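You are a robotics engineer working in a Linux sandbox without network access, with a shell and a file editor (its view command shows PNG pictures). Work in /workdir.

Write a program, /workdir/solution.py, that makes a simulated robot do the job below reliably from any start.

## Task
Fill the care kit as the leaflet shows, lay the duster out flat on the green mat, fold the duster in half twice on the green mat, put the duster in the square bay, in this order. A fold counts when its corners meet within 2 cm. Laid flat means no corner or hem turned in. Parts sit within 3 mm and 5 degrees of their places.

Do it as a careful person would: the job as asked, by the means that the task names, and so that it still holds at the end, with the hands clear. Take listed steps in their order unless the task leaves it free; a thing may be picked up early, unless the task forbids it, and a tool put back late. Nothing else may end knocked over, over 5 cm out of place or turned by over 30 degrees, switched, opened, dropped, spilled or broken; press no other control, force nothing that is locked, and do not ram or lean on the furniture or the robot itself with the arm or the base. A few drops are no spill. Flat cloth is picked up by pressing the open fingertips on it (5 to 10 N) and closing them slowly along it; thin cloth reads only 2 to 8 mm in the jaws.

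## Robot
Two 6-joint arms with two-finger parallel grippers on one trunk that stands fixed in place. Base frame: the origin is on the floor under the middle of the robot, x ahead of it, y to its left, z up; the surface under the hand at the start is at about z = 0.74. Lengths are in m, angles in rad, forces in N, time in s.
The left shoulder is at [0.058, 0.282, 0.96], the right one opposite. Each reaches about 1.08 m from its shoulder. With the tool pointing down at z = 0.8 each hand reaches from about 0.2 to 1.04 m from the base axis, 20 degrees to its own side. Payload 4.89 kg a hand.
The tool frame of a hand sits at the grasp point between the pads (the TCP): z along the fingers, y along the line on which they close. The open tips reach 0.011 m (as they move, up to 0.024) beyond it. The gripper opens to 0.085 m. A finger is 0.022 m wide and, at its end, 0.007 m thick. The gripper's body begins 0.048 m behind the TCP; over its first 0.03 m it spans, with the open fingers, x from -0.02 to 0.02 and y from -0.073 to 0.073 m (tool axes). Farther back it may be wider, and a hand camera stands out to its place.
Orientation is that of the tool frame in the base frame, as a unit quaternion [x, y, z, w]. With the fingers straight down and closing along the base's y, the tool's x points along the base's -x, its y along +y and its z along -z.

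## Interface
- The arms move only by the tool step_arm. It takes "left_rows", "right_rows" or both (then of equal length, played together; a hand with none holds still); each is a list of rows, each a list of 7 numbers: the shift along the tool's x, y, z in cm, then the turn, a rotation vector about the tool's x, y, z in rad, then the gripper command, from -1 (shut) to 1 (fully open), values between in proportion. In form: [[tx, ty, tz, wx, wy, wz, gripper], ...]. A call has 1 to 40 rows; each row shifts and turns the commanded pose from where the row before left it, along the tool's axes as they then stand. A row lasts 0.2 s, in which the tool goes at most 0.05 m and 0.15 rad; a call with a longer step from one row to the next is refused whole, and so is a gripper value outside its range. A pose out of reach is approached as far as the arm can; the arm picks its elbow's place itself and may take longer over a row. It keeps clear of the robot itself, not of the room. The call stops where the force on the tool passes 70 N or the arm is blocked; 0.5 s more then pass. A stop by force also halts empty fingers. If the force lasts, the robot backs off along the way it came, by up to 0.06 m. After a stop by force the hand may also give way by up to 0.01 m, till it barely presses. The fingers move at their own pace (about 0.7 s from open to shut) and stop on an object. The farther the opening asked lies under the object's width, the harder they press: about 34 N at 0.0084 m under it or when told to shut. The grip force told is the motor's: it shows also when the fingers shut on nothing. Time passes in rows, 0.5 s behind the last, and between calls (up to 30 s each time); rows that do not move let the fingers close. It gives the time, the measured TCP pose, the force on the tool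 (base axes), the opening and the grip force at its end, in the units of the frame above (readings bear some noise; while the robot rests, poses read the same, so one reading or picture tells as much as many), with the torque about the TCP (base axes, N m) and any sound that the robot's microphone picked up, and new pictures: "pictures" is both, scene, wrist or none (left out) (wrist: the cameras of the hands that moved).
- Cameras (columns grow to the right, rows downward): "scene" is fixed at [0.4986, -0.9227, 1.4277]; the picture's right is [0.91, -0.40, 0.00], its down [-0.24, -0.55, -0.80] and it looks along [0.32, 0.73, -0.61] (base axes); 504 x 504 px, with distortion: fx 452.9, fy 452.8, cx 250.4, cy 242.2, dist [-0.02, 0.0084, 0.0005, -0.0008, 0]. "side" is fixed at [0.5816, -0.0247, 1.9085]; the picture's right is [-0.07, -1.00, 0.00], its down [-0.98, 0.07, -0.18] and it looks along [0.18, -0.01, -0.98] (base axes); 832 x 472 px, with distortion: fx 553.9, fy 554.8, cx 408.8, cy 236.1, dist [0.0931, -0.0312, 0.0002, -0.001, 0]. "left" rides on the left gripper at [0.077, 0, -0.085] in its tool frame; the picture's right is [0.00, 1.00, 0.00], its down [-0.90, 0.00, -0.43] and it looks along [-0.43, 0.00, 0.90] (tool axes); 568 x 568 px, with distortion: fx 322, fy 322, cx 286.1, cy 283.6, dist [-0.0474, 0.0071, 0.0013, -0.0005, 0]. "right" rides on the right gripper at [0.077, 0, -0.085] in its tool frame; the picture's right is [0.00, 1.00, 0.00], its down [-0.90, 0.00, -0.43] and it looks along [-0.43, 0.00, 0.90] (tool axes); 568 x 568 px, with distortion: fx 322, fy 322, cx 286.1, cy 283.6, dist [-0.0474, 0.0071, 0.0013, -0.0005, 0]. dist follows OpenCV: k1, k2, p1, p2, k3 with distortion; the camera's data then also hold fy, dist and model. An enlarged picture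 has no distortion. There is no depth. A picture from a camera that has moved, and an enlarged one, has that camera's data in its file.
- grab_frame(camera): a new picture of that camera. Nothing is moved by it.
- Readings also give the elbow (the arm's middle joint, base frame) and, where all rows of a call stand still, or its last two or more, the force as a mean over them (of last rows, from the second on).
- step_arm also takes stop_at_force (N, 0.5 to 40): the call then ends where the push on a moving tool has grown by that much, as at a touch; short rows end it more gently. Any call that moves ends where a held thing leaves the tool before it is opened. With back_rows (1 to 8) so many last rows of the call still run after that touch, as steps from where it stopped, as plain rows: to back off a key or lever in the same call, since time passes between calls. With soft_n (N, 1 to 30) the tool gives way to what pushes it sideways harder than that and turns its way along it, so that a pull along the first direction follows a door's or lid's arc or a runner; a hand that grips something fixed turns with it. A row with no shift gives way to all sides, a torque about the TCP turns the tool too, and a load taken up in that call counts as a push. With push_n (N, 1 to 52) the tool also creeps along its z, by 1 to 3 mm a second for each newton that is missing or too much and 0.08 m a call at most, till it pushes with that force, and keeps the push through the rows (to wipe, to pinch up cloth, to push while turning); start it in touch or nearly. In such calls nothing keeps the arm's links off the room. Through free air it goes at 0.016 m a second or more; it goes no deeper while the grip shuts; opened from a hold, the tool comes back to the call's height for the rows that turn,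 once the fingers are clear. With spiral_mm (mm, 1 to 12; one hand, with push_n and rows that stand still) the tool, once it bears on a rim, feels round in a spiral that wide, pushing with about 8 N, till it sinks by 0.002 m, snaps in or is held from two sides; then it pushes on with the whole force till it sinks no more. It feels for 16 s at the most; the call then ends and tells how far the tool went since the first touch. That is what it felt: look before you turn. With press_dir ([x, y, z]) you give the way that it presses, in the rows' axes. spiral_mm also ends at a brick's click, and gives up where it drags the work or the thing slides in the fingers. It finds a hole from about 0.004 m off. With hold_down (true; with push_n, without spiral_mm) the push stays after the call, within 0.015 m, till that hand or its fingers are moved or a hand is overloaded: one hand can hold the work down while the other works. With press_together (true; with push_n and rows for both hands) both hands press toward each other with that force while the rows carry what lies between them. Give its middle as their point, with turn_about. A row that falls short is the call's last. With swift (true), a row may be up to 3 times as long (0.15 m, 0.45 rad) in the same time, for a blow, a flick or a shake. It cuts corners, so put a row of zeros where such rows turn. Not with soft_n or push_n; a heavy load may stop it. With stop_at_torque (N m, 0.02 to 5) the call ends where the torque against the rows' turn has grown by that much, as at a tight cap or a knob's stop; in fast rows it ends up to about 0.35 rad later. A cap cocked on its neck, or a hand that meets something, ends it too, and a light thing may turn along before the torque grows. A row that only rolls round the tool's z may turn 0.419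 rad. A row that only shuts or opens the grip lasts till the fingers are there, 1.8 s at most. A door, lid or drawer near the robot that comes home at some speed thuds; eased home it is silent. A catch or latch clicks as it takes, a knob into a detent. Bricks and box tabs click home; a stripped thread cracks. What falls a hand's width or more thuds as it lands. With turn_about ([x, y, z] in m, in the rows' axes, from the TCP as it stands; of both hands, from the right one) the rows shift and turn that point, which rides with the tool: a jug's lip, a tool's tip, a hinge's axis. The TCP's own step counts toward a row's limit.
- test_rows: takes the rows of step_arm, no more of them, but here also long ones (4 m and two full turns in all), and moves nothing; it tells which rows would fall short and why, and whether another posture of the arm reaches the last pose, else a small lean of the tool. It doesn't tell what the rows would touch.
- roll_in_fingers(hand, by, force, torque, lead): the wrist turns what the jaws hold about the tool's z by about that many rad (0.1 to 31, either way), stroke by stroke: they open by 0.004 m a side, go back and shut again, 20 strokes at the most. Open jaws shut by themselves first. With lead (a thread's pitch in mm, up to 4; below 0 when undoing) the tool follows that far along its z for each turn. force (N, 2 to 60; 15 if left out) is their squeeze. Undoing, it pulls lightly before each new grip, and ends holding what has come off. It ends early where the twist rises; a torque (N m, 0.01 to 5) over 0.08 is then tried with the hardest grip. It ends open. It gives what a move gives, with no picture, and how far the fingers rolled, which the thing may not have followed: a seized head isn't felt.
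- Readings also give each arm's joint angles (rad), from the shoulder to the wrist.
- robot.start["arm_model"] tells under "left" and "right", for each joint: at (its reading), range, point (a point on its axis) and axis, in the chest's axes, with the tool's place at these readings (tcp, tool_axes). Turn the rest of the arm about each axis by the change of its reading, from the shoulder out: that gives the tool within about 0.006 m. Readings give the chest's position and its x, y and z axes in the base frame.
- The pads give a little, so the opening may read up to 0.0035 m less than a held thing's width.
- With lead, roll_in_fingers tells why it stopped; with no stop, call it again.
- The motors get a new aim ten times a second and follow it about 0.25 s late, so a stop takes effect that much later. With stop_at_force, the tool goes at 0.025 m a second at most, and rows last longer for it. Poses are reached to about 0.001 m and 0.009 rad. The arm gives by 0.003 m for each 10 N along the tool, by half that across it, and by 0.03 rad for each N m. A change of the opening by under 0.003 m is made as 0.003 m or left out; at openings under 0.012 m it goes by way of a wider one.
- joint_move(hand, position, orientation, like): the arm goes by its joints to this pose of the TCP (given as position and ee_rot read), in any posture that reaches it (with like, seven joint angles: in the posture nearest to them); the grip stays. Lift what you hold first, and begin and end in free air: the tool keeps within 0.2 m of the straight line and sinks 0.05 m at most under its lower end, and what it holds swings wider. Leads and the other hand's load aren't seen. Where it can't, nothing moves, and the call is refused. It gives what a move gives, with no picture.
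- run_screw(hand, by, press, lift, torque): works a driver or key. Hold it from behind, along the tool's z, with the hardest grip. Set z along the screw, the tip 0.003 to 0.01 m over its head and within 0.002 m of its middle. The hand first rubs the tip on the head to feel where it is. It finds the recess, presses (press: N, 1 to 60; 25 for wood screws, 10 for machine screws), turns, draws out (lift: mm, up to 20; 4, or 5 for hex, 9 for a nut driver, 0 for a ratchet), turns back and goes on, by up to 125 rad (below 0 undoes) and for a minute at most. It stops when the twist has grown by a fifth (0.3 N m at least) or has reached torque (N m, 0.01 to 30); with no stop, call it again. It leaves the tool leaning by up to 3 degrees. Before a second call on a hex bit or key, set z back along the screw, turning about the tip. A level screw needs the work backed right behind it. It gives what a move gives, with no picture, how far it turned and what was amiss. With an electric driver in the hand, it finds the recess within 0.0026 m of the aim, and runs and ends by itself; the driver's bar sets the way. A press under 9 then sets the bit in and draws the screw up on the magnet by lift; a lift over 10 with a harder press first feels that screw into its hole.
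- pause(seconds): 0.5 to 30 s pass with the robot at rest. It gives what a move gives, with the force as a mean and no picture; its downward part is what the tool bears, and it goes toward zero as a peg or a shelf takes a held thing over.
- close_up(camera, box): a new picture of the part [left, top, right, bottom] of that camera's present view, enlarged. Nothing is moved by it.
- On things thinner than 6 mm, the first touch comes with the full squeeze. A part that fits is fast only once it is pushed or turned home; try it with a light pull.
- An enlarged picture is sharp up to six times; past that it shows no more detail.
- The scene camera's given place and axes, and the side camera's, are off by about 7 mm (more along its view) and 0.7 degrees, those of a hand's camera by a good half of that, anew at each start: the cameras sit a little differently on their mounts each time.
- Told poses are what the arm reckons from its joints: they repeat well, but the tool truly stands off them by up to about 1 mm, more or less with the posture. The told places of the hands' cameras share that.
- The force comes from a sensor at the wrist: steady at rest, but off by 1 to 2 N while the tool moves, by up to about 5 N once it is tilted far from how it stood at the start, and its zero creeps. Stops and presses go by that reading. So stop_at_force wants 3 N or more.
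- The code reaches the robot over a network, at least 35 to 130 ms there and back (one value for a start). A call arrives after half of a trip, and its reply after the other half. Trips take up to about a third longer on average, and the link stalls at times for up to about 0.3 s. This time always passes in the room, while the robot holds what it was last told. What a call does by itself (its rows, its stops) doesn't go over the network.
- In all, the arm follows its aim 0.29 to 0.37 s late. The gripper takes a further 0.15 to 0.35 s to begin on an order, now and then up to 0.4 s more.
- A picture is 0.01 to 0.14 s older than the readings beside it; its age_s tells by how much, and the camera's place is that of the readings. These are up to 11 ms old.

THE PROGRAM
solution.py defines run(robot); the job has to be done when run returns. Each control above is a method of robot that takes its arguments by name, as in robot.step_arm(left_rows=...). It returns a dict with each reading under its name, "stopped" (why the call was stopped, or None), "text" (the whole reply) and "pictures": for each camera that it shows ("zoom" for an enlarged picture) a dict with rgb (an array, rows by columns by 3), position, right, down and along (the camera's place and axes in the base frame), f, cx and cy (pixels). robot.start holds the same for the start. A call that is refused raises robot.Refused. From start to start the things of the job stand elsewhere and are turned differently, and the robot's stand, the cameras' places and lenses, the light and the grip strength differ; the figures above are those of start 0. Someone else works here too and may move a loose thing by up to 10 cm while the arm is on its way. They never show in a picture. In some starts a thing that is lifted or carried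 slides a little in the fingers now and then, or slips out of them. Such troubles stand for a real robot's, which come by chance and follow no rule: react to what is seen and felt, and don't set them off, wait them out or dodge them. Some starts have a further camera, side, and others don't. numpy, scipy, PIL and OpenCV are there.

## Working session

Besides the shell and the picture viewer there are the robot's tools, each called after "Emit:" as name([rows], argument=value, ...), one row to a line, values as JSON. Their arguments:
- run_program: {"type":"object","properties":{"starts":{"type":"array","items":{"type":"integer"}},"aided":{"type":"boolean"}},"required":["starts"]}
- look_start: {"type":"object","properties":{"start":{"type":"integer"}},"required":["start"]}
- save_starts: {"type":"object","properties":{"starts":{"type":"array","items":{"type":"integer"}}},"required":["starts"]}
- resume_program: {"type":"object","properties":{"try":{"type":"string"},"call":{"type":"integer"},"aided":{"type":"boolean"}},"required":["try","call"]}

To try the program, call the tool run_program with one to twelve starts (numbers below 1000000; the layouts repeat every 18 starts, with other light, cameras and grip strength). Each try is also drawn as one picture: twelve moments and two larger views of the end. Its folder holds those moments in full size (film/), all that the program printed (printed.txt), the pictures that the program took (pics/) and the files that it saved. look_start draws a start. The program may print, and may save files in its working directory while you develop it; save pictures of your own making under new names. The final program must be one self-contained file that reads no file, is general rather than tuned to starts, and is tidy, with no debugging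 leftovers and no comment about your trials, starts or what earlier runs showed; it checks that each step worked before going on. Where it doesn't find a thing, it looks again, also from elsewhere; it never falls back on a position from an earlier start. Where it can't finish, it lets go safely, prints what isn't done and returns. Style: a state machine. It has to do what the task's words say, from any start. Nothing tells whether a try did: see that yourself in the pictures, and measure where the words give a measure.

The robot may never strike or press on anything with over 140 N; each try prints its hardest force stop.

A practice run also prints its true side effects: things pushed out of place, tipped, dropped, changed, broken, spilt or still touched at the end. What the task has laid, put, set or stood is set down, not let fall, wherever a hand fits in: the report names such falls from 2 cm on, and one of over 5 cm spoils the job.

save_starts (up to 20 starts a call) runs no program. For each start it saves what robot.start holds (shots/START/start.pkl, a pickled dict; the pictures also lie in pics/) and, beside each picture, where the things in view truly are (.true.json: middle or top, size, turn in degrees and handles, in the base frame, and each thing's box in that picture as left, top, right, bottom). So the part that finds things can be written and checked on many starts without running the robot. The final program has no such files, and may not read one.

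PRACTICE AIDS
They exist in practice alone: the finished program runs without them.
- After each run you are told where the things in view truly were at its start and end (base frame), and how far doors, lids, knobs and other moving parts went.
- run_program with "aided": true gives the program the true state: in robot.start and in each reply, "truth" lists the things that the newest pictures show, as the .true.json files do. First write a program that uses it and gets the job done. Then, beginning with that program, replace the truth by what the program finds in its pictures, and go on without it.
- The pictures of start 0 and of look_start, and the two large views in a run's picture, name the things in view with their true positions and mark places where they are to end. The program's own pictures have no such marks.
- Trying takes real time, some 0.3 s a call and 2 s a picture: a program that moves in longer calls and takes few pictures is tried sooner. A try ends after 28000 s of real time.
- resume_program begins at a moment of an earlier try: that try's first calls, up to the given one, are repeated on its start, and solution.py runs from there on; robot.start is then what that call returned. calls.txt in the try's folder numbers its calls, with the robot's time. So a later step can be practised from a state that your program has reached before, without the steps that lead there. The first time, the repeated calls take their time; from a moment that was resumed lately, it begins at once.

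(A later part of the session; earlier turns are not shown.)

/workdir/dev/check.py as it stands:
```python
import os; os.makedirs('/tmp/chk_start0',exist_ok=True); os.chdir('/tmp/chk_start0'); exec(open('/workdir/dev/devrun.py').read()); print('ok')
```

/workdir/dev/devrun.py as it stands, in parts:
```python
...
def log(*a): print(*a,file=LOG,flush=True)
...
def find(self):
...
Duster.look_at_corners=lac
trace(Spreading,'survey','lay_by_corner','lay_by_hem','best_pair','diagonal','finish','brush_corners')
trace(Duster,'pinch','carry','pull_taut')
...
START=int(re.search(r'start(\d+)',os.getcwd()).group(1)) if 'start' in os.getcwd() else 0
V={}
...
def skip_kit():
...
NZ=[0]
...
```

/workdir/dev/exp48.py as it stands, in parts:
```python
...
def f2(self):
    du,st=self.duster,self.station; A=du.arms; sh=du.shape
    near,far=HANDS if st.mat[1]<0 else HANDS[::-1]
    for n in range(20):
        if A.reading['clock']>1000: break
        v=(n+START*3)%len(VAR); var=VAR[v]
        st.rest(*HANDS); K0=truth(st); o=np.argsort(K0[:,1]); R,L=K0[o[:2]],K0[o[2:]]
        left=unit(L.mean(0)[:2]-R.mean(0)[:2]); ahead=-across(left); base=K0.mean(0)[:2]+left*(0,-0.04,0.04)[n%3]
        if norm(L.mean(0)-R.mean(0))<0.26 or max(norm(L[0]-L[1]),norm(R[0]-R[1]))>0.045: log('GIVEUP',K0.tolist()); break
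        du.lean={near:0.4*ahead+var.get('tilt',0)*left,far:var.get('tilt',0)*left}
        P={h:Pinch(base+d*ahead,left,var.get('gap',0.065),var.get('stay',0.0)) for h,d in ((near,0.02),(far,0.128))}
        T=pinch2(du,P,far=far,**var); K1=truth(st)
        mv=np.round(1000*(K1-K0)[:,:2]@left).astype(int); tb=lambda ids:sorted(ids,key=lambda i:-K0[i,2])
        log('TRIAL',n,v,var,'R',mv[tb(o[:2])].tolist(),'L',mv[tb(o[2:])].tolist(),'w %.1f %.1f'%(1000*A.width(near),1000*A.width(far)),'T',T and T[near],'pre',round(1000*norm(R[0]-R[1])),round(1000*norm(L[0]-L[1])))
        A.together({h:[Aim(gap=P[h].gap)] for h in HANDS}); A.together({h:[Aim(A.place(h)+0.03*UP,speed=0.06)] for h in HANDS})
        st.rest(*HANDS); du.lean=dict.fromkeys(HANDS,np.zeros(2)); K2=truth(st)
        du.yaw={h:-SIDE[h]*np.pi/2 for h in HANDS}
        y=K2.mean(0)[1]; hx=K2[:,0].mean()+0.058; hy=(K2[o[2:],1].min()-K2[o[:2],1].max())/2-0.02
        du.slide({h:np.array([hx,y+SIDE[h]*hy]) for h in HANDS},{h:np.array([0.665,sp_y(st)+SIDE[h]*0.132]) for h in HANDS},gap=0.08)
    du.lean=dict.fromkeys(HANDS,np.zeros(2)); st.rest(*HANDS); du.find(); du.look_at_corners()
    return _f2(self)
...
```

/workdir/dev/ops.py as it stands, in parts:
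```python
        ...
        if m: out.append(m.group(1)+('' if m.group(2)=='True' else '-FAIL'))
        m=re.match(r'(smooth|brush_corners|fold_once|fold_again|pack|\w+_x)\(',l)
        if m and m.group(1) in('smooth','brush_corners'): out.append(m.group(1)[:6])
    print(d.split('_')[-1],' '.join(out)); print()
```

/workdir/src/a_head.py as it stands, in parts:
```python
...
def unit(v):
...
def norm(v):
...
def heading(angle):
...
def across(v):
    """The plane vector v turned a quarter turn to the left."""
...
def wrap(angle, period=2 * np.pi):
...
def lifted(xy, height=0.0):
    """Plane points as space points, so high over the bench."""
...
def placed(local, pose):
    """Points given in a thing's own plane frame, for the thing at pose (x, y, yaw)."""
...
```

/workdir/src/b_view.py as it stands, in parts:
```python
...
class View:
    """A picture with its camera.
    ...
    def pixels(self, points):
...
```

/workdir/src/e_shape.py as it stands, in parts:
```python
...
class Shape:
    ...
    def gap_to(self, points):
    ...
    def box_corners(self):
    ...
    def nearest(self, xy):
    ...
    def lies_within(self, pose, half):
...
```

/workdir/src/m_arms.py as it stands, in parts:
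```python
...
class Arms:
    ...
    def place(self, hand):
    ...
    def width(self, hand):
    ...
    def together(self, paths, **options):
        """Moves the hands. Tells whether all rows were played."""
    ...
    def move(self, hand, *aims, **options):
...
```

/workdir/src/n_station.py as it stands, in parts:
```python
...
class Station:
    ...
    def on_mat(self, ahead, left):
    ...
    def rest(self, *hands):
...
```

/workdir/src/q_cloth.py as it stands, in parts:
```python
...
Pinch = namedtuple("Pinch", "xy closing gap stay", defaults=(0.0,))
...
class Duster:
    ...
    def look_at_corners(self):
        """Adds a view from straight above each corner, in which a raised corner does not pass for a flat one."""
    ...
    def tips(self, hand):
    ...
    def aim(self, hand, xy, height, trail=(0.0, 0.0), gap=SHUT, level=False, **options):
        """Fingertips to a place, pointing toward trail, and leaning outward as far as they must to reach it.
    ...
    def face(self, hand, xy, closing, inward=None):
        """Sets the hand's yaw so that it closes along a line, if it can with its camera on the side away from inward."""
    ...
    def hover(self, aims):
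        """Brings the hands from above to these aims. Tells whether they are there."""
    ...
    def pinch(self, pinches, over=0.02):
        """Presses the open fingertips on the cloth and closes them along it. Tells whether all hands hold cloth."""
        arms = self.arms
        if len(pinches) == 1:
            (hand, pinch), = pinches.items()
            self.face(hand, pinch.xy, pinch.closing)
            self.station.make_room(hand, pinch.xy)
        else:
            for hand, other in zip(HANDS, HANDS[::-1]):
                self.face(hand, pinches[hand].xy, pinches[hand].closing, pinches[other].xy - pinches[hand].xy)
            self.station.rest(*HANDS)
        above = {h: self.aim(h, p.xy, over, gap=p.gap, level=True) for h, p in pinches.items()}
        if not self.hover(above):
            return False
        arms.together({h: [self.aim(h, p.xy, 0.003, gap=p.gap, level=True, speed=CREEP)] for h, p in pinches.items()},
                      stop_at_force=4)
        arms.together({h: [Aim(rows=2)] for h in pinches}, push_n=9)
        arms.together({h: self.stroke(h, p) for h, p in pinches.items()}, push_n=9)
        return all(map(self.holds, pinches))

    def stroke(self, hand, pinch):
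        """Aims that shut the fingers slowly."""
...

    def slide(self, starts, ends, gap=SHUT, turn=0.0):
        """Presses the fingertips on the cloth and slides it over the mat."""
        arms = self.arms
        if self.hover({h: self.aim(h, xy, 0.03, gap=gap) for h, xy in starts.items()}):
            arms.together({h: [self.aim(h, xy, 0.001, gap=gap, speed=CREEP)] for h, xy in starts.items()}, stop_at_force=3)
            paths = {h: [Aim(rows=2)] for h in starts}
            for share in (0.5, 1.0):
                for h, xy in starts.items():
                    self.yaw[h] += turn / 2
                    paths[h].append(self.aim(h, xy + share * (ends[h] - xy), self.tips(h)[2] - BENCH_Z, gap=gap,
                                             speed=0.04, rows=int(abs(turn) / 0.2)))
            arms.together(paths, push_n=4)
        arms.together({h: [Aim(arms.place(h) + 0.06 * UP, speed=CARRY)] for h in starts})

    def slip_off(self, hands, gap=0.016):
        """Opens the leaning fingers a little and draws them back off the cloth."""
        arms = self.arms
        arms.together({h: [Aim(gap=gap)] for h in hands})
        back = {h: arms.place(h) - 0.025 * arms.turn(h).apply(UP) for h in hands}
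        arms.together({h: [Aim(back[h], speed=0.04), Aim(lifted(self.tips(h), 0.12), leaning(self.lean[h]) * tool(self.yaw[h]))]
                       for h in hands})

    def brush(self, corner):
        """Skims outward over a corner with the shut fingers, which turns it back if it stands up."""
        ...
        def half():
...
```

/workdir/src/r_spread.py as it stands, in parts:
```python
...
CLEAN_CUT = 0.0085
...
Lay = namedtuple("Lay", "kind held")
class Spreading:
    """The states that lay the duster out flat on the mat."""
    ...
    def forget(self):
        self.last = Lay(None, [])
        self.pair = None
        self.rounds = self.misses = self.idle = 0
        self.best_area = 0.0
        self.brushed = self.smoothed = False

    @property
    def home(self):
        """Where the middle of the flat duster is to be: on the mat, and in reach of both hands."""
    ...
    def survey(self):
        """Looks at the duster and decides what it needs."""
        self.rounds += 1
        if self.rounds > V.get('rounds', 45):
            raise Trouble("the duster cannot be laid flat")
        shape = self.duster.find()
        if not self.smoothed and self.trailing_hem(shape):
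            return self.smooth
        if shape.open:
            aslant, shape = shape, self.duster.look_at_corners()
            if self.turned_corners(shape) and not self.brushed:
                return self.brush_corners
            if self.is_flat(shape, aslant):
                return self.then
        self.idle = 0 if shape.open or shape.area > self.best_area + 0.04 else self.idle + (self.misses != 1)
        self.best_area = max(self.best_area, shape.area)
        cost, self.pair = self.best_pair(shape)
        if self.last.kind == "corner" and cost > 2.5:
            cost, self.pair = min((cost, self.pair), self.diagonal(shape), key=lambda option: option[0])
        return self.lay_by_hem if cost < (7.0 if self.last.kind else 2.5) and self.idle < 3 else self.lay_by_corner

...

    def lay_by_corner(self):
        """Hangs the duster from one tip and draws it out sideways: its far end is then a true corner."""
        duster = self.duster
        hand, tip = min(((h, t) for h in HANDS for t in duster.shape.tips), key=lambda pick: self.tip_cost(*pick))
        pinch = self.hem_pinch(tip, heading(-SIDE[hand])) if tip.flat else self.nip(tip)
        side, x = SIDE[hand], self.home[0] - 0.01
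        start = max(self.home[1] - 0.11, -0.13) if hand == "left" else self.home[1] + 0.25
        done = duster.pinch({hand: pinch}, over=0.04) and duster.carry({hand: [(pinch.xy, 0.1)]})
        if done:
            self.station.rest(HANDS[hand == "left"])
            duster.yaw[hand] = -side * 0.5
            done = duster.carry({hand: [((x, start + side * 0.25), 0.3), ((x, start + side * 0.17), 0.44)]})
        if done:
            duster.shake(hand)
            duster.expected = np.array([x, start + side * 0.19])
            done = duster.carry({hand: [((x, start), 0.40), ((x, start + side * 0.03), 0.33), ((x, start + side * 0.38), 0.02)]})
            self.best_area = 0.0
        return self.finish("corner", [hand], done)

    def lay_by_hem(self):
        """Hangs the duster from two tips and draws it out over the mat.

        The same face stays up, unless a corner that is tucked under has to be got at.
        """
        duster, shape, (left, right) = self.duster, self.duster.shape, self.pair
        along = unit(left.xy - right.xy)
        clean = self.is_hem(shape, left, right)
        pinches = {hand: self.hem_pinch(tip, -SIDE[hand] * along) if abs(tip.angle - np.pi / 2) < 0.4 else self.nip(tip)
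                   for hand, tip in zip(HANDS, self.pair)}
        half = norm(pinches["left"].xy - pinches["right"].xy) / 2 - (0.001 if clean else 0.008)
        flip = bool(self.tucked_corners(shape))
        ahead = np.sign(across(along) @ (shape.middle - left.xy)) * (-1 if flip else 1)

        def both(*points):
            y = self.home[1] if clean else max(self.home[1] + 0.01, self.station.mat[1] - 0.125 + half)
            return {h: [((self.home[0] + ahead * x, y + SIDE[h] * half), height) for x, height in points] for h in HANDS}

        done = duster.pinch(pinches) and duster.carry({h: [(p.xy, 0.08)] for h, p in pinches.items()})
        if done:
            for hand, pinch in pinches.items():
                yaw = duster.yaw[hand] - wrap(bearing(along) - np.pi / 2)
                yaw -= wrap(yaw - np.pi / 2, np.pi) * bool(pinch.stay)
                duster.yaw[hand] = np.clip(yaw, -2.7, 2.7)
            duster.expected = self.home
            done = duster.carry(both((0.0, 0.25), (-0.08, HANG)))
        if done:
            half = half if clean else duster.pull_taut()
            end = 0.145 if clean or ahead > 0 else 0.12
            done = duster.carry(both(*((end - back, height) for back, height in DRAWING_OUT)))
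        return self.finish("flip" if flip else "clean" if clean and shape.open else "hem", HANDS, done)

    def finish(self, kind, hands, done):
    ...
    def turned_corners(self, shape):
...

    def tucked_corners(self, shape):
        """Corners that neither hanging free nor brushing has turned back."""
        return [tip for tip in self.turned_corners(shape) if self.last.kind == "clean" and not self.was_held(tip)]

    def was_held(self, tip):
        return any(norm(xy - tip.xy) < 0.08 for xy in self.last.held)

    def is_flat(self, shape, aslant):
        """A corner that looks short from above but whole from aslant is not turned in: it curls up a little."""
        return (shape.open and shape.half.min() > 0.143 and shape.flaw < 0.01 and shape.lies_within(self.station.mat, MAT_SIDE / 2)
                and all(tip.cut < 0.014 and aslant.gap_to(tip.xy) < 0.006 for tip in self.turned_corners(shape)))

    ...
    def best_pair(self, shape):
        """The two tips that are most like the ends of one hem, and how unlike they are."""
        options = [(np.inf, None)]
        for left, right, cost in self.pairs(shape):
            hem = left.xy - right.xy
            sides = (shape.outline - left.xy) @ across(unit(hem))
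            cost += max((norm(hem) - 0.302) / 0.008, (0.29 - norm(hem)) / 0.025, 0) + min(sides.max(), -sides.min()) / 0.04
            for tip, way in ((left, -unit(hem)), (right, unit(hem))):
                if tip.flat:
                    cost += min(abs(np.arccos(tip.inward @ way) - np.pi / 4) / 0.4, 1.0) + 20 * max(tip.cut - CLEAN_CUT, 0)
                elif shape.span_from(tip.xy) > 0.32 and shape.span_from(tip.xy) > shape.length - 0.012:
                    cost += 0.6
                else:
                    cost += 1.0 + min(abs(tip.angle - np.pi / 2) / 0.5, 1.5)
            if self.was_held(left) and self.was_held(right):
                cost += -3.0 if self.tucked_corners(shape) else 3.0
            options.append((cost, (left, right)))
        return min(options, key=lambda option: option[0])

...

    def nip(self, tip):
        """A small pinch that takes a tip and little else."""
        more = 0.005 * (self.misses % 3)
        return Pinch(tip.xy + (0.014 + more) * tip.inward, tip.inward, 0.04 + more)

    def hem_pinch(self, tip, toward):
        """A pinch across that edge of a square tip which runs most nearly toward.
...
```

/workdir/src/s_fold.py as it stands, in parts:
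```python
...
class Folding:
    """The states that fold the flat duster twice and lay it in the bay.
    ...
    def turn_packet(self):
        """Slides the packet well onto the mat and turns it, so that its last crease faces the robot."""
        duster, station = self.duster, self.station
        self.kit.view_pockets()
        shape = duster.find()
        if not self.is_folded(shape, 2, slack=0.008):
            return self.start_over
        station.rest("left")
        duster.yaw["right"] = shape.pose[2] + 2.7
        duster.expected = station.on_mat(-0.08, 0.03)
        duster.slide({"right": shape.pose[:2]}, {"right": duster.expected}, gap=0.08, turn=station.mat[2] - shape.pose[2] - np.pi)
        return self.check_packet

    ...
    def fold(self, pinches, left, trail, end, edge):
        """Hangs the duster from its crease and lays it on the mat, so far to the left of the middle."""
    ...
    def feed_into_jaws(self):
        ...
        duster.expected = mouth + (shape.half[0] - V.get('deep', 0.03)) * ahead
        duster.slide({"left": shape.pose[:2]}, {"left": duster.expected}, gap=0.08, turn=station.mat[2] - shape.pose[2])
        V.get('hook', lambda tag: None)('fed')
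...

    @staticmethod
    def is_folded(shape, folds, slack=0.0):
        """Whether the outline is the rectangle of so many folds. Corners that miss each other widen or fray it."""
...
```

```bash
cd /workdir; python3 - <<'EOF'
import re
def sub(f,a,b):
    s=open(f).read(); assert s.count(a)==1,(f,a,s.count(a)); open(f,'w').write(s.replace(a,b))
q='src/q_cloth.py'; s=open(q).read()
i=s.index("    def slide(self"); j=s.index("    def slip_off")
s=s[:i]+'''    def slide(self, ways, gap=SHUT, turn=0.0):
        """Presses the fingertips on the cloth and slides it over the mat, along ways that are lists of places."""
        arms = self.arms
        if self.hover({h: self.aim(h, way[0], 0.03, gap=gap) for h, way in ways.items()}):
            arms.together({h: [self.aim(h, way[0], 0.001, gap=gap, speed=CREEP)] for h, way in ways.items()}, stop_at_force=3)
            paths = {h: [Aim(rows=2)] for h in ways}
            for hand, way in ways.items():
                step, height = turn / (len(way) - 1), self.tips(hand)[2] - BENCH_Z
                for xy in way[1:]:
                    self.yaw[hand] += step
                    paths[hand].append(self.aim(hand, xy, height, gap=gap, speed=0.04, rows=int(abs(step) / 0.1)))
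            arms.together(paths, push_n=4)
        arms.together({h: [Aim(arms.place(h) + 0.06 * UP, speed=CARRY)] for h in ways})

    def slide_by_both(self, ways, turn=0.0):
        """The same with both hands, their cameras facing each other."""
        self.station.rest(*HANDS)
        for hand, other in zip(HANDS, HANDS[::-1]):
            inward = ways[other][0] - ways[hand][0]
            self.face(hand, ways[hand][0], across(inward), inward)
        self.slide(ways, turn=turn)

'''+s[j:]
open(q,'w').write(s)
f='src/s_fold.py'
sub(f,'duster.slide({"right": shape.pose[:2]}, {"right": duster.expected}, gap','duster.slide({"right": np.linspace(shape.pose[:2], duster.expected, 3)}, gap')
sub(f,'duster.slide({"left": shape.pose[:2]}, {"left": duster.expected}, gap','duster.slide({"left": np.linspace(shape.pose[:2], duster.expected, 3)}, gap')
r='src/r_spread.py'
sub(r,'''        self.brushed = self.smoothed = False

    @property''','''        self.smoothed, self.cures = False, 0

    @property''')
sub(r,'''            if self.turned_corners(shape) and not self.brushed:
                return self.brush_corners
            if self.is_flat(shape, aslant):
                return self.then
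''','''            turned = self.turned_corners(shape)
            if self.is_flat(shape, aslant) and (self.cures or not turned):
                return self.stretch
            cures = (self.brush_corners, self.untuck, self.rub_corners)[:3 if self.is_square(shape, 0.016) else 1]
            if turned and self.cures < len(cures):
                self.cures += 1
                return cures[self.cures - 1]
''')
s=open(r).read()
i=s.index("        self.station.rest(*HANDS)\n        self.duster.yaw = {h: -SIDE"); j=s.index("    def lay_by_corner")
s=s[:i]+'''        self.duster.slide_by_both({h: [start + SIDE[h] * 0.115 * along, end + (0, SIDE[h] * 0.115)] for h in HANDS})
        self.smoothed = True
        return self.survey

    def brush_corners(self):
        for corner in self.turned_corners(self.duster.shape):
            self.duster.brush(corner)
        return self.survey

    def untuck(self):
        """Slides a corner out over the edge of the bench and back: the edge peels open what is folded under."""
        duster, station = self.duster, self.station
        shape = duster.shape
        ahead, left = max(self.turned_corners(shape), key=lambda corner: corner.cut).xy - shape.middle
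        if ahead > 0:
            self.turn_round(np.sign(left))
            shape = duster.find()
        if shape.open:
            pose = np.append(station.on_mat(station.edge + 0.108, self.home[1] - station.mat[1]), station.mat[2])
            duster.slide_by_both({h: [placed((-0.1, SIDE[h] * 0.11), at) for at in (shape.pose, pose)] for h in HANDS})
            duster.slide_by_both({h: [placed((x, SIDE[h] * 0.11), pose) for x in (0.125, 0.205)] for h in HANDS})
        self.last = Lay("slide", [])
        return self.survey

    def turn_round(self, way):
        """Turns the flat duster by a quarter turn, to the left or to the right."""
        pose, shares = self.duster.shape.pose, np.linspace(0.0, 1.0, 7)
        turn = way * np.pi / 2 - pose[2]
        poses = [np.append(pose[:2] + share * (self.home - pose[:2]) + (0.0, 0.04 * np.sin(np.pi * share)), pose[2] + share * turn)
                 for share in shares]
        self.duster.slide_by_both({h: [placed(SIDE[h] * np.array([way * 0.11, 0.11]), at) for at in poses] for h in HANDS}, turn)

    def rub_corners(self):
        self.draw_diagonals()
        return self.survey

    def stretch(self):
        """Pulls the last wrinkles out, so that the halves will be equal."""
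        self.draw_diagonals()
        ready = self.duster.find().open and self.is_square(self.duster.look_at_corners(), 0.014, 0.14)
        return self.then if ready else self.survey

    def draw_diagonals(self):
        """Rubs outward at both ends of each diagonal; right over a corner that is turned in."""
        corners = self.duster.shape.box_corners()
        for pair in ((corners[0], corners[2]), (corners[1], corners[3])):
            self.duster.slide_by_both({hand: [corner.xy + inset * corner.inward
                                              for inset in ((0.055, 0.008) if corner.cut > CLEAN_CUT else (0.026, 0.014))]
                                       for hand, corner in zip(HANDS, pair)})

'''+s[j:]
open(r,'w').write(s)
sub(r,'''        """Hangs the duster from two tips and draws it out over the mat.

        The same face stays up, unless a corner that is tucked under has to be got at.
        """
''','''        """Hangs the duster from two tips and draws it out over the mat, with the same face up."""
''')
sub(r,'''        pinches = {hand: self.hem_pinch(tip, -SIDE[hand] * along) if abs(tip.angle - np.pi / 2) < 0.4 else self.nip(tip)
                   for hand, tip in zip(HANDS, self.pair)}
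''','''        pinches = {hand: self.pinch_at(tip, -SIDE[hand] * along) for hand, tip in zip(HANDS, self.pair)}
''')
sub(r,'''        flip = bool(self.tucked_corners(shape))
        ahead = np.sign(across(along) @ (shape.middle - left.xy)) * (-1 if flip else 1)
''','''        ahead = np.sign(across(along) @ (shape.middle - left.xy))
''')
sub(r,"yaw -= wrap(yaw - np.pi / 2, np.pi) * bool(pinch.stay)","yaw -= wrap(yaw, np.pi / 2) * bool(pinch.stay)")
sub(r,'''self.finish("flip" if flip else "clean" if clean and shape.open else "hem", HANDS, done)''','''self.finish("hem", HANDS, done)''')
sub(r,"            self.brushed = self.smoothed = False\n","            self.smoothed, self.cures = False, 0\n")
s=open(r).read()
i=s.index("    def tucked_corners"); j=s.index("    def was_held")
s=s[:i]+s[j:]
i=s.index("    def is_flat"); j=s.index("    @staticmethod\n    def is_hem")
s=s[:i]+'''    def is_square(self, shape, flaw=0.01, half=0.143):
        return shape.open and shape.half.min() > half and shape.flaw < flaw and shape.lies_within(self.station.mat, MAT_SIDE / 2)

    def is_flat(self, shape, aslant):
        """A corner that looks short from above but whole from aslant is not turned in: it curls up a little."""
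        return self.is_square(shape) and all(tip.cut < 0.014 and aslant.gap_to(tip.xy) < 0.006 for tip in self.turned_corners(shape))

'''+s[j:]
open(r,'w').write(s)
sub(r,'''                cost += -3.0 if self.tucked_corners(shape) else 3.0
''','''                cost += 3.0
''')
sub(r,'''    def nip(self, tip):''','''    def pinch_at(self, tip, toward):
        """How one end of a hem is taken. A way that has missed, or has taken two layers, is not tried twice."""
        shape = self.duster.shape
        way = 0 if shape.open else (self.misses + self.idle) % 3
        if abs(tip.angle - np.pi / 2) > 0.4:
            return self.nip(tip)
        if way == 2:
            return Pinch(shape.nearest(tip.xy) + 0.01 * tip.inward, tip.inward, 0.032)
        return self.hem_pinch(tip, -toward if way else toward)

    def nip(self, tip):''')
sub('dev/devrun.py',"'finish','brush_corners')","'finish','brush_corners','untuck','turn_round','rub_corners','stretch')")
sub('dev/ops.py',"(smooth|brush_corners|","(smooth|brush_corners|untuck|turn_round|rub_corners|stretch|start_over|")
sub('dev/ops.py',"if m and m.group(1) in('smooth','brush_corners')","if m and m.group(1) not in('fold_once','fold_again','pack')")
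EOF
cat > dev/head.py <<'EOF'
skip_kit()
_fp=Kit.find_part
def fp(self):
    self.tray=np.array([0.78,round(self.station.mat[1],2)-0.31,0.0]); return _fp(self)
Kit.find_part=fp
def truth(st):
    st.robot.grab_frame(camera='scene'); return corners().copy()
def close(st,hand,target,tag,half=0.05):
    v=View(st.robot.grab_frame(camera=hand)['pictures'][hand],mount=st.mount[hand]); u=v.pixels(target); r=half*v.focal[0]/norm(target-v.place)
    box=[int(np.clip(a,0,567)) for a in (u[0]-r,u[1]-r,u[0]+r,u[1]+r)]
    im=np.asarray(st.robot.close_up(camera=hand,box=box)['pictures']['zoom']['rgb']).copy()
    cv2.putText(im,tag,(4,40),0,1.4,(255,255,255),3); cv2.imwrite('z%02d.png'%NZ[0],im[:,:,::-1]); NZ[0]+=1
EOF
cat > dev/exp.py <<'EOF'
exec(open('/workdir/dev/head.py').read()); V.update(rounds=14,restarts=0,slack=0.012)
def press(du,P,force):
    A=du.arms
    A.together({h:[du.aim(h,p.xy,0.003,gap=p.gap,level=True,speed=CREEP)] for h,p in P.items()},stop_at_force=4)
    A.together({h:[Aim(rows=2 if force<15 else 5)] for h in P},push_n=force)
    A.together({h:du.stroke(h,p) for h,p in P.items()},push_n=force)
def pinchv(du,v,near,far,hem,ahead,width,tag):
    A=du.arms; st=du.station; left=across(ahead)
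    du.lean={near:np.zeros(2),far:np.zeros(2)}; st.rest(*HANDS)
    if v==2:
        p=Pinch(hem+0.085*ahead,left,0.065); du.face(far,p.xy,left,-ahead); du.hover({far:du.aim(far,p.xy,0.02,gap=p.gap,level=True)}); press(du,{far:p},12)
        A.move(far,Aim(gap=0.03)); A.move(far,Aim(A.place(far)+0.05*UP,speed=0.06)); st.rest(*HANDS)
    du.lean[near]=0.4*ahead
    gn,gf={0:(.065,.065),1:(.04,.065),2:(.04,.04),3:(.06,.06),4:(.06,.065)}[v]
    P={near:Pinch(hem+0.022*ahead,left,gn),far:Pinch(hem+(width-0.016)*ahead,left,gf)}
    for hand,other in zip(HANDS,HANDS[::-1]): du.face(hand,P[hand].xy,P[hand].closing,P[other].xy-P[hand].xy)
    if not du.hover({h:du.aim(h,p.xy,0.035 if v==2 else 0.02,gap=p.gap,level=True) for h,p in P.items()}): return False
    if v in(1,4):
        press(du,{far:P[far]},12); close(st,near,lifted(hem,0.012),tag+' pre',0.04); press(du,{near:P[near]},12)
    else: press(du,P,{0:9,2:12,3:25}[v])
    close(st,near,lifted(hem,0.012),tag,0.04)
    return all(map(du.holds,P))
VS=(1,2,3,4)
def f2(self):
    du,st=self.duster,self.station; A=du.arms
    near,far=HANDS if st.mat[1]<0 else HANDS[::-1]
    for n,row in enumerate((-0.1,0.1,-0.05,0.05)):
        v=VS[(n+START)%4]
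        st.rest(*HANDS); K0=truth(st); o=np.argsort(K0[:,1]); R,L=K0[o[:2]],K0[o[2:]]
        left=unit(L.mean(0)[:2]-R.mean(0)[:2]); ahead=-across(left); base=K0.mean(0)[:2]+left*row*0.985
        if norm(L.mean(0)-R.mean(0))<0.27 or max(norm(L[0]-L[1]),norm(R[0]-R[1]))>0.03: log('GIVEUP',K0.tolist()); break
        if base[1]<st.mat[1]-0.12: continue
        pinchv(du,v,near,far,base-0.002*ahead,ahead,0.147,'%d.%d v%d'%(START,n,v)); K1=truth(st)
        mv=np.round(1000*(K1-K0)[:,:2]@left).astype(int); tb=lambda ids:sorted(ids,key=lambda i:-K0[i,2])
        log('TRIAL',n,v,'R',mv[tb(o[:2])].tolist(),'L',mv[tb(o[2:])].tolist(),'w %.1f %.1f'%(1000*A.width(near),1000*A.width(far)),'pre',round(1000*norm(R[0]-R[1])),round(1000*norm(L[0]-L[1])))
        A.together({h:[Aim(gap=0.05)] for h in HANDS}); A.together({h:[Aim(A.place(h)+0.04*UP,speed=0.06)] for h in HANDS})
        st.rest(*HANDS); du.lean=dict.fromkeys(HANDS,np.zeros(2)); K2=truth(st)
        du.yaw={h:-SIDE[h]*np.pi/2 for h in HANDS}
        ends={'left':K2[o[2:]].mean(0)[:2],'right':K2[o[:2]].mean(0)[:2]}; y=np.clip(K0.mean(0)[1],st.mat[1]-0.01,st.mat[1]+0.03)
        du.slide({h:[ends[h]+0.074*ahead-SIDE[h]*0.014*left,np.array([K0[:,0].mean()+0.074,y+SIDE[h]*0.138])] for h in HANDS},gap=0.08)
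    du.lean=dict.fromkeys(HANDS,np.zeros(2)); st.rest(*HANDS); du.find(); sh=du.look_at_corners()
    ahead=heading(sh.pose[2]); v=VS[START%4]
    ok=pinchv(du,v,near,far,placed((-sh.half[0],0),sh.pose),ahead,2*sh.half[0],'%d.F v%d'%(START,v)); log('FINAL',v,ok)
    du.pinch=lambda p:ok
    self.fold({},np.clip(-0.04*SIDE[near]-st.mat[1],-0.09,0.09),0.6,-0.05,True)
    du.find(); return None
Folding.fold_again=f2
EOF
python3 dev/check.py; sed -n 35,62p src/r_spread.py
```

```text
ok

    def survey(self):
        """Looks at the duster and decides what it needs."""
        self.rounds += 1
        if self.rounds > V.get('rounds', 45):
            raise Trouble("the duster cannot be laid flat")
        shape = self.duster.find()
        if not self.smoothed and self.trailing_hem(shape):
            return self.smooth
        if shape.open:
            aslant, shape = shape, self.duster.look_at_corners()
            turned = self.turned_corners(shape)
            if self.is_flat(shape, aslant) and (self.cures or not turned):
                return self.stretch
            cures = (self.brush_corners, self.untuck, self.rub_corners)[:3 if self.is_square(shape, 0.016) else 1]
            if turned and self.cures < len(cures):
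                self.cures += 1
                return cures[self.cures - 1]
        self.idle = 0 if shape.open or shape.area > self.best_area + 0.04 else self.idle + (self.misses != 1)
        self.best_area = max(self.best_area, shape.area)
        cost, self.pair = self.best_pair(shape)
        if self.last.kind == "corner" and cost > 2.5:
            cost, self.pair = min((cost, self.pair), self.diagonal(shape), key=lambda option: option[0])
        return self.lay_by_hem if cost < (7.0 if self.last.kind else 2.5) and self.idle < 3 else self.lay_by_corner

    def smooth(self):
        """Slides the duster back by the hem that trailed, which draws out what the fingers left of a ridge."""
        left, right = self.trailing_hem(self.duster.shape)
```

```bash
cd /workdir; cat >> dev/exp.py <<'EOF'
_st=Spreading.stretch
def stretch(self):
    if START%4==0 and not V.get('forced'):
        V['forced']=True; self.turned_corners=lambda shape:[shape.box_corners()[0 if START%8 else 3]]
        self.untuck(); del self.turned_corners; return self.survey
    return _st(self)
Spreading.stretch=stretch
EOF
python3 dev/check.py
```

```text
ok
```

Emit:
run_program(starts=[84,85,86,87,88,89,90,91,92,93,94,95], aided=true)

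```text
start 84: the program ran to its end; ended at 614 s after 228 calls; force stops 0; side effects: none; picture: runs/051_start84/film.png
truly, at the start (base frame, m): wax tin middle [0.638, 0.283, 0.753], turned 171.0 degrees; horsehair brush middle [0.66, 0.391, 0.756], turned -31.0 degrees; balm bottle middle [0.79, 0.308, 0.779], turned -112.0 degrees; edge slicker middle [0.718, 0.26, 0.771], turned 170.0 degrees; duster middle [0.933, 0.228, 0.76], its own corners [[0.951, 0.367, 0.742], [0.92, 0.235, 0.741], [1.015, 0.11, 0.741], [0.846, 0.225, 0.742]], 28% lying open; green mat top [0.79, -0.06, 0.74], turned -90.0 degrees; square bay top [0.738, -0.37, 0.745], turned -90.0 degrees; care kit tray middle [0.78, -0.37, 0.751], turned -90.0 degrees
truly, at the end (base frame, m): wax tin middle [0.638, 0.283, 0.753], turned 171.0 degrees; horsehair brush middle [0.66, 0.391, 0.756], turned -31.0 degrees; balm bottle middle [0.619, 0.495, 0.779], turned -23.0 degrees; edge slicker middle [0.689, 0.496, 0.771], turned -101.0 degrees; duster middle [0.808, -0.044, 0.742], its own corners [[0.66, 0.097, 0.741], [0.95, 0.098, 0.741], [0.95, -0.189, 0.741], [0.658, -0.183, 0.741]], 93% lying open; green mat top [0.79, -0.06, 0.74], turned -90.0 degrees; square bay top [0.738, -0.37, 0.745], turned -90.0 degrees; care kit tray middle [0.78, -0.37, 0.751], turned -90.0 degrees; door lever middle [0.389, 0.722, 1.021], turned to -0.0 degrees (shut 0.0, open 40.0)
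truly, parts that move: door lever turns from 0 (shut) to 40 (open) degrees: -0 at the start, -0 to -0 on the way, -0 at the end
Not done: the duster cannot be laid flat

start 85: the program ran to its end; ended at 1026 s after 388 calls; force stops 0; side effects: none; picture: runs/051_start85/film.png
truly, at the start (base frame, m): wax tin middle [0.688, 0.105, 0.753], turned -86.0 degrees; horsehair brush middle [0.675, 0.356, 0.756], turned 43.0 degrees; balm bottle middle [0.691, 0.204, 0.779], turned -175.0 degrees; edge slicker middle [0.762, 0.203, 0.771], turned -157.0 degrees; duster middle [0.882, 0.153, 0.758], its own corners [[0.868, 0.278, 0.742], [0.865, 0.171, 0.741], [0.978, 0.054, 0.744], [0.814, 0.174, 0.741]], 25% lying open; green mat top [0.79, -0.11, 0.74], turned -90.0 degrees; square bay top [0.738, -0.42, 0.745], turned -90.0 degrees; care kit tray middle [0.78, -0.42, 0.751], turned -90.0 degrees
truly, at the end (base frame, m): wax tin middle [0.62, 0.447, 0.753], turned 5.0 degrees; horsehair brush middle [0.675, 0.356, 0.756], turned 43.0 degrees; balm bottle middle [0.689, 0.446, 0.779], turned -83.0 degrees; edge slicker middle [0.76, 0.446, 0.771], turned -67.0 degrees; duster middle [0.693, -0.037, 0.745], its own corners [[0.612, 0.023, 0.747], [0.624, 0.028, 0.746], [0.625, 0.036, 0.741], [0.624, 0.031, 0.743]], 27% lying open; green mat top [0.79, -0.11, 0.74], turned -90.0 degrees; square bay top [0.738, -0.42, 0.745], turned -90.0 degrees; care kit tray middle [0.78, -0.42, 0.751], turned -90.0 degrees; door lever middle [0.389, 0.672, 1.021], turned to -0.0 degrees (shut 0.0, open 40.0)
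truly, parts that move: door lever turns from 0 (shut) to 40 (open) degrees: -0 at the start, -0 to -0 on the way, -0 at the end

start 86: the program ran to its end; ended at 663 s after 264 calls; force stops 0; side effects: care wax on the floor; picture: runs/051_start86/film.png
truly, at the start (base frame, m): wax tin middle [0.64, 0.196, 0.753], turned -151.0 degrees; horsehair brush middle [0.778, 0.348, 0.756], turned -78.0 degrees; balm bottle middle [0.756, 0.424, 0.779], turned -45.0 degrees; edge slicker middle [0.648, 0.368, 0.771], turned -122.0 degrees; duster middle [0.892, 0.254, 0.76], its own corners [[0.863, 0.378, 0.743], [0.895, 0.267, 0.741], [0.993, 0.186, 0.741], [0.82, 0.257, 0.741]], 25% lying open; green mat top [0.79, -0.01, 0.74], turned -90.0 degrees; square bay top [0.738, -0.32, 0.745], turned -90.0 degrees; care kit tray middle [0.78, -0.32, 0.751], turned -90.0 degrees
truly, at the end (base frame, m): wax tin middle [-0.248, 0.548, 0.013], turned 26.0 degrees; horsehair brush middle [0.797, 0.385, 0.756], turned -48.0 degrees; balm bottle middle [0.756, 0.424, 0.779], turned -45.0 degrees; edge slicker middle [0.648, 0.368, 0.771], turned -122.0 degrees; duster middle [0.723, -0.066, 0.746], its own corners [[0.635, -0.015, 0.745], [0.637, -0.016, 0.746], [0.668, 0.016, 0.742], [0.649, -0.008, 0.742]], 28% lying open; green mat top [0.79, -0.01, 0.74], turned -90.0 degrees; square bay top [0.738, -0.32, 0.745], turned -90.0 degrees; care kit tray middle [0.78, -0.32, 0.751], turned -90.0 degrees
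truly, parts that move: door lever turns from 0 (shut) to 40 (open) degrees: -0 at the start, -0 to -0 on the way, -0 at the end

start 87: the program ran to its end; ended at 669 s after 256 calls; force stops 0; side effects: none; picture: runs/051_start87/film.png
truly, at the start (base frame, m): wax tin middle [0.653, 0.245, 0.753], turned -48.0 degrees; horsehair brush middle [0.69, 0.363, 0.756], turned -130.0 degrees; balm bottle middle [0.728, 0.213, 0.779], turned -168.0 degrees; edge slicker middle [0.649, 0.106, 0.771], turned 78.0 degrees; duster middle [0.854, 0.154, 0.761], its own corners [[0.846, 0.27, 0.744], [0.861, 0.17, 0.741], [0.953, 0.062, 0.741], [0.782, 0.179, 0.742]], 20% lying open; green mat top [0.79, -0.11, 0.74], turned -90.0 degrees; square bay top [0.738, -0.42, 0.745], turned -90.0 degrees; care kit tray middle [0.78, -0.42, 0.751], turned -90.0 degrees
truly, at the end (base frame, m): wax tin middle [0.62, 0.444, 0.753], turned 44.0 degrees; horsehair brush middle [0.69, 0.363, 0.756], turned -130.0 degrees; balm bottle middle [0.69, 0.444, 0.779], turned -81.0 degrees; edge slicker middle [0.759, 0.443, 0.771], turned 168.0 degrees; duster middle [0.765, -0.09, 0.742], its own corners [[0.914, 0.056, 0.745], [0.906, -0.23, 0.752], [0.619, -0.239, 0.742], [0.661, 0.014, 0.741]], 100% lying open; green mat top [0.79, -0.11, 0.74], turned -90.0 degrees; square bay top [0.738, -0.42, 0.745], turned -90.0 degrees; care kit tray middle [0.78, -0.42, 0.751], turned -90.0 degrees; door lever middle [0.389, 0.672, 1.021], turned to -0.0 degrees (shut 0.0, open 40.0)
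truly, parts that move: door lever turns from 0 (shut) to 40 (open) degrees: -0 at the start, -0 to -0 on the way, -0 at the end
Not done: the duster cannot be laid flat

start 88: the program ran to its end; ended at 45 s after 21 calls; force stops 0; side effects: none; picture: runs/051_start88/film.png
truly, at the start (base frame, m): wax tin middle [0.688, 0.094, 0.753], turned -40.0 degrees; horsehair brush middle [0.665, 0.326, 0.756], turned -100.0 degrees; balm bottle middle [0.746, 0.391, 0.779], turned -36.0 degrees; edge slicker middle [0.801, 0.233, 0.771], turned -13.0 degrees; duster middle [0.927, 0.148, 0.759], its own corners [[0.879, 0.251, 0.741], [0.914, 0.148, 0.741], [1.045, 0.085, 0.747], [0.855, 0.149, 0.741]], 25% lying open; green mat top [0.79, -0.11, 0.74], turned -90.0 degrees; square bay top [0.738, -0.42, 0.745], turned -90.0 degrees; door lever middle [0.389, 0.672, 1.021], turned to -0.0 degrees (shut 0.0, open 40.0)
truly, at the end (base frame, m): wax tin middle [0.688, 0.094, 0.753], turned -40.0 degrees; horsehair brush middle [0.665, 0.326, 0.756], turned -100.0 degrees; balm bottle middle [0.746, 0.391, 0.779], turned -36.0 degrees; edge slicker middle [0.801, 0.233, 0.771], turned -13.0 degrees; duster middle [0.927, 0.148, 0.759], its own corners [[0.879, 0.251, 0.741], [0.914, 0.148, 0.741], [1.045, 0.085, 0.747], [0.855, 0.149, 0.741]], 25% lying open; green mat top [0.79, -0.11, 0.74], turned -90.0 degrees; square bay top [0.738, -0.42, 0.745], turned -90.0 degrees; care kit tray middle [0.78, -0.42, 0.751], turned -90.0 degrees; door lever middle [0.389, 0.672, 1.021], turned to -0.0 degrees (shut 0.0, open 40.0)
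truly, parts that move: door lever turns from 0 (shut) to 40 (open) degrees: -0 at the start, -0 to -0 on the way, -0 at the end
Not done: the right camera does not show the edges of the mat

start 89: the program ran to its end; ended at 693 s after 262 calls; force stops 0; side effects: none; picture: runs/051_start89/film.png
truly, at the start (base frame, m): wax tin middle [0.643, 0.333, 0.753], turned -113.0 degrees; horsehair brush middle [0.741, 0.527, 0.756], turned -109.0 degrees; balm bottle middle [0.827, 0.547, 0.779], turned -77.0 degrees; edge slicker middle [0.606, 0.447, 0.771], turned 14.0 degrees; duster middle [0.877, 0.313, 0.76], its own corners [[0.825, 0.404, 0.741], [0.87, 0.322, 0.741], [0.99, 0.241, 0.741], [0.8, 0.305, 0.741]], 24% lying open; green mat top [0.79, 0.09, 0.74], turned -90.0 degrees; square bay top [0.738, -0.22, 0.745], turned -90.0 degrees; care kit tray middle [0.78, -0.22, 0.751], turned -90.0 degrees
truly, at the end (base frame, m): wax tin middle [0.621, 0.642, 0.753], turned -24.0 degrees; horsehair brush middle [0.741, 0.527, 0.756], turned -109.0 degrees; balm bottle middle [0.827, 0.547, 0.779], turned -77.0 degrees; edge slicker middle [0.606, 0.447, 0.771], turned 14.0 degrees; duster middle [0.71, 0.029, 0.744], its own corners [[0.623, -0.024, 0.741], [0.638, -0.037, 0.747], [0.639, -0.039, 0.749], [0.636, -0.033, 0.741]], 27% lying open; green mat top [0.79, 0.09, 0.74], turned -90.0 degrees; square bay top [0.738, -0.22, 0.745], turned -90.0 degrees; care kit tray middle [0.78, -0.22, 0.751], turned -90.0 degrees
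truly, parts that move: door lever turns from 0 (shut) to 40 (open) degrees: -0 at the start, -0 to -0 on the way, -0 at the end

start 90: the program ran to its end; ended at 853 s after 339 calls; force stops 0; side effects: none; picture: runs/051_start90/film.png
truly, at the start (base frame, m): wax tin middle [0.717, 0.124, 0.753], turned -7.0 degrees; horsehair brush middle [0.655, 0.313, 0.756], turned 100.0 degrees; balm bottle middle [0.783, 0.352, 0.779], turned 119.0 degrees; edge slicker middle [0.623, 0.407, 0.771], turned -7.0 degrees; duster middle [0.932, 0.204, 0.762], its own corners [[0.94, 0.323, 0.745], [0.909, 0.206, 0.741], [1.024, 0.117, 0.741], [0.875, 0.274, 0.76]], 20% lying open; green mat top [0.79, -0.11, 0.74], turned -90.0 degrees; square bay top [0.738, -0.42, 0.745], turned -90.0 degrees; care kit tray middle [0.78, -0.42, 0.751], turned -90.0 degrees
truly, at the end (base frame, m): wax tin middle [0.661, 0.292, 0.767], turned -7.0 degrees; horsehair brush middle [0.65, 0.33, 0.756], turned 101.0 degrees; balm bottle middle [0.783, 0.352, 0.779], turned 119.0 degrees; edge slicker middle [0.623, 0.407, 0.771], turned -7.0 degrees; duster middle [0.688, -0.041, 0.745], its own corners [[0.602, 0.015, 0.745], [0.615, 0.023, 0.743], [0.614, 0.021, 0.741], [0.618, 0.025, 0.748]], 27% lying open; green mat top [0.79, -0.11, 0.74], turned -90.0 degrees; square bay top [0.738, -0.42, 0.745], turned -90.0 degrees; care kit tray middle [0.78, -0.42, 0.751], turned -90.0 degrees

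start 91: the program ran to its end; ended at 748 s after 296 calls; force stops 0; side effects: none; picture: runs/051_start91/film.png
truly, at the start (base frame, m): wax tin middle [0.648, 0.208, 0.753], turned 125.0 degrees; horsehair brush middle [0.775, 0.412, 0.756], turned -111.0 degrees; balm bottle middle [0.661, 0.297, 0.779], turned -122.0 degrees; edge slicker middle [0.644, 0.377, 0.771], turned 76.0 degrees; duster middle [0.904, 0.266, 0.764], its own corners [[0.924, 0.386, 0.745], [0.893, 0.266, 0.741], [0.989, 0.158, 0.741], [0.868, 0.337, 0.78]], 20% lying open; green mat top [0.79, -0.01, 0.74], turned -90.0 degrees; square bay top [0.738, -0.32, 0.745], turned -90.0 degrees
truly, at the end (base frame, m): wax tin middle [0.621, 0.546, 0.753], turned -145.0 degrees; horsehair brush middle [0.775, 0.412, 0.756], turned -111.0 degrees; balm bottle middle [0.691, 0.544, 0.779], turned -31.0 degrees; edge slicker middle [0.644, 0.377, 0.771], turned 76.0 degrees; duster middle [0.692, -0.033, 0.744], its own corners [[0.612, 0.026, 0.743], [0.625, 0.035, 0.742], [0.627, 0.039, 0.751], [0.628, 0.035, 0.741]], 27% lying open; green mat top [0.79, -0.01, 0.74], turned -90.0 degrees; square bay top [0.738, -0.32, 0.745], turned -90.0 degrees; care kit tray middle [0.78, -0.32, 0.751], turned -90.0 degrees; door lever middle [0.389, 0.772, 1.021], turned to -0.0 degrees (shut 0.0, open 40.0)
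truly, parts that move: door lever turns from 0 (shut) to 40 (open) degrees: -0 at the start, -0 to -0 on the way, -0 at the end

start 92: the program ran to its end; ended at 822 s after 325 calls; force stops 0; side effects: none; picture: runs/051_start92/film.png
truly, at the start (base frame, m): wax tin middle [0.65, 0.256, 0.753], turned -92.0 degrees; horsehair brush middle [0.724, 0.436, 0.756], turned 81.0 degrees; balm bottle middle [0.719, 0.243, 0.779], turned 159.0 degrees; edge slicker middle [0.715, 0.308, 0.771], turned 84.0 degrees; duster middle [0.882, 0.293, 0.758], its own corners [[0.834, 0.402, 0.741], [0.89, 0.309, 0.741], [0.984, 0.25, 0.741], [0.81, 0.273, 0.741]], 23% lying open; green mat top [0.79, -0.01, 0.74], turned -90.0 degrees; square bay top [0.738, -0.32, 0.745], turned -90.0 degrees; care kit tray middle [0.78, -0.32, 0.751], turned -90.0 degrees; door lever middle [0.389, 0.772, 1.021], turned to -0.0 degrees (shut 0.0, open 40.0)
truly, at the end (base frame, m): wax tin middle [0.621, 0.544, 0.753], turned -2.0 degrees; horsehair brush middle [0.724, 0.436, 0.756], turned 81.0 degrees; balm bottle middle [0.689, 0.548, 0.779], turned -112.0 degrees; edge slicker middle [0.762, 0.545, 0.771], turned 171.0 degrees; duster middle [0.693, -0.041, 0.75], its own corners [[0.617, 0.011, 0.752], [0.608, -0.001, 0.743], [0.603, 0.035, 0.741], [0.745, 0.024, 0.741]], 26% lying open; green mat top [0.79, -0.01, 0.74], turned -90.0 degrees; square bay top [0.738, -0.32, 0.745], turned -90.0 degrees; care kit tray middle [0.78, -0.32, 0.751], turned -90.0 degrees; door lever middle [0.389, 0.772, 1.021], turned to -0.0 degrees (shut 0.0, open 40.0)
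truly, parts that move: door lever turns from 0 (shut) to 40 (open) degrees: -0 at the start, -0 to -0 on the way, -0 at the end

start 93: the program ran to its end; ended at 726 s after 277 calls; force stops 0; side effects: none; picture: runs/051_start93/film.png
truly, at the start (base frame, m): wax tin middle [0.725, 0.244, 0.753], turned -62.0 degrees; horsehair brush middle [0.645, 0.254, 0.756], turned 6.0 degrees; balm bottle middle [0.671, 0.442, 0.779], turned -17.0 degrees; edge slicker middle [0.757, 0.354, 0.771], turned 117.0 degrees; duster middle [0.907, 0.333, 0.762], its own corners [[0.869, 0.446, 0.741], [0.887, 0.329, 0.741], [0.985, 0.302, 0.742], [0.839, 0.326, 0.741]], 18% lying open; green mat top [0.79, 0.04, 0.74], turned -90.0 degrees; square bay top [0.738, -0.27, 0.745], turned -90.0 degrees
truly, at the end (base frame, m): wax tin middle [0.619, 0.592, 0.753], turned 28.0 degrees; horsehair brush middle [0.69, 0.593, 0.756], turned 180.0 degrees; balm bottle middle [0.762, 0.592, 0.779], turned 73.0 degrees; edge slicker middle [0.829, 0.594, 0.771], turned -151.0 degrees; duster middle [0.698, 0.041, 0.745], its own corners [[0.627, -0.019, 0.749], [0.621, -0.024, 0.741], [0.609, -0.013, 0.744], [0.626, -0.016, 0.749]], 27% lying open; green mat top [0.79, 0.04, 0.74], turned -90.0 degrees; square bay top [0.738, -0.27, 0.745], turned -90.0 degrees; care kit tray middle [0.78, -0.27, 0.751], turned -90.0 degrees
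truly, parts that move: door lever turns from 0 (shut) to 40 (open) degrees: -0 at the start, -0 to -0 on the way, -0 at the end

start 94: the program ran to its end; ended at 625 s after 249 calls; force stops 0; side effects: none; picture: runs/051_start94/film.png
truly, at the start (base frame, m): wax tin middle [0.737, 0.375, 0.753], turned -107.0 degrees; horsehair brush middle [0.655, 0.277, 0.756], turned 103.0 degrees; balm bottle middle [0.735, 0.095, 0.779], turned -133.0 degrees; edge slicker middle [0.689, 0.195, 0.771], turned -44.0 degrees; duster middle [0.901, 0.139, 0.76], its own corners [[0.847, 0.231, 0.741], [0.878, 0.127, 0.741], [1.02, 0.078, 0.746], [0.834, 0.138, 0.741]], 20% lying open; green mat top [0.79, -0.11, 0.74], turned -90.0 degrees; square bay top [0.738, -0.42, 0.745], turned -90.0 degrees; care kit tray middle [0.78, -0.42, 0.751], turned -90.0 degrees
truly, at the end (base frame, m): wax tin middle [0.773, 0.47, 0.753], turned -101.0 degrees; horsehair brush middle [0.62, 0.446, 0.756], turned -180.0 degrees; balm bottle middle [0.691, 0.447, 0.779], turned -44.0 degrees; edge slicker middle [0.768, 0.407, 0.752], turned -3.0 degrees; duster middle [0.684, -0.035, 0.745], its own corners [[0.623, 0.037, 0.741], [0.623, 0.031, 0.751], [0.618, 0.032, 0.746], [0.589, 0.023, 0.743]], 27% lying open; green mat top [0.79, -0.11, 0.74], turned -90.0 degrees; square bay top [0.738, -0.42, 0.745], turned -90.0 degrees; care kit tray middle [0.78, -0.42, 0.751], turned -90.0 degrees

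start 95: the program ran to its end; ended at 681 s after 262 calls; force stops 1, the hardest at 74 N; side effects: none; picture: runs/051_start95/film.png
truly, at the start (base frame, m): wax tin middle [0.761, 0.271, 0.753], turned -130.0 degrees; horsehair brush middle [0.619, 0.165, 0.756], turned -153.0 degrees; balm bottle middle [0.717, 0.155, 0.779], turned 28.0 degrees; edge slicker middle [0.801, 0.351, 0.771], turned -61.0 degrees; duster middle [0.873, 0.178, 0.758], its own corners [[0.896, 0.301, 0.741], [0.901, 0.198, 0.741], [0.909, 0.027, 0.741], [0.828, 0.225, 0.742]], 28% lying open; green mat top [0.79, -0.11, 0.74], turned -90.0 degrees; square bay top [0.738, -0.42, 0.745], turned -90.0 degrees; door lever middle [0.389, 0.672, 1.021], turned to -0.0 degrees (shut 0.0, open 40.0); care kit tray middle [0.78, -0.42, 0.751], turned -90.0 degrees
truly, at the end (base frame, m): wax tin middle [0.704, 0.341, 0.753], turned -99.0 degrees; horsehair brush middle [0.689, 0.446, 0.756], turned 0.0 degrees; balm bottle middle [0.759, 0.446, 0.779], turned 117.0 degrees; edge slicker middle [0.801, 0.351, 0.771], turned -61.0 degrees; duster middle [0.68, -0.264, 0.759], its own corners [[0.599, -0.264, 0.741], [0.617, -0.271, 0.746], [0.674, -0.252, 0.741], [0.725, -0.258, 0.754]], 22% lying open; green mat top [0.79, -0.11, 0.74], turned -90.0 degrees; square bay top [0.738, -0.42, 0.745], turned -90.0 degrees; care kit tray middle [0.78, -0.42, 0.751], turned -90.0 degrees; door lever middle [0.389, 0.672, 1.021], turned to -0.0 degrees (shut 0.0, open 40.0)
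truly, parts that move: door lever turns from 0 (shut) to 40 (open) degrees: -0 at the start, -0 to -0 on the way, -0 at the end
```

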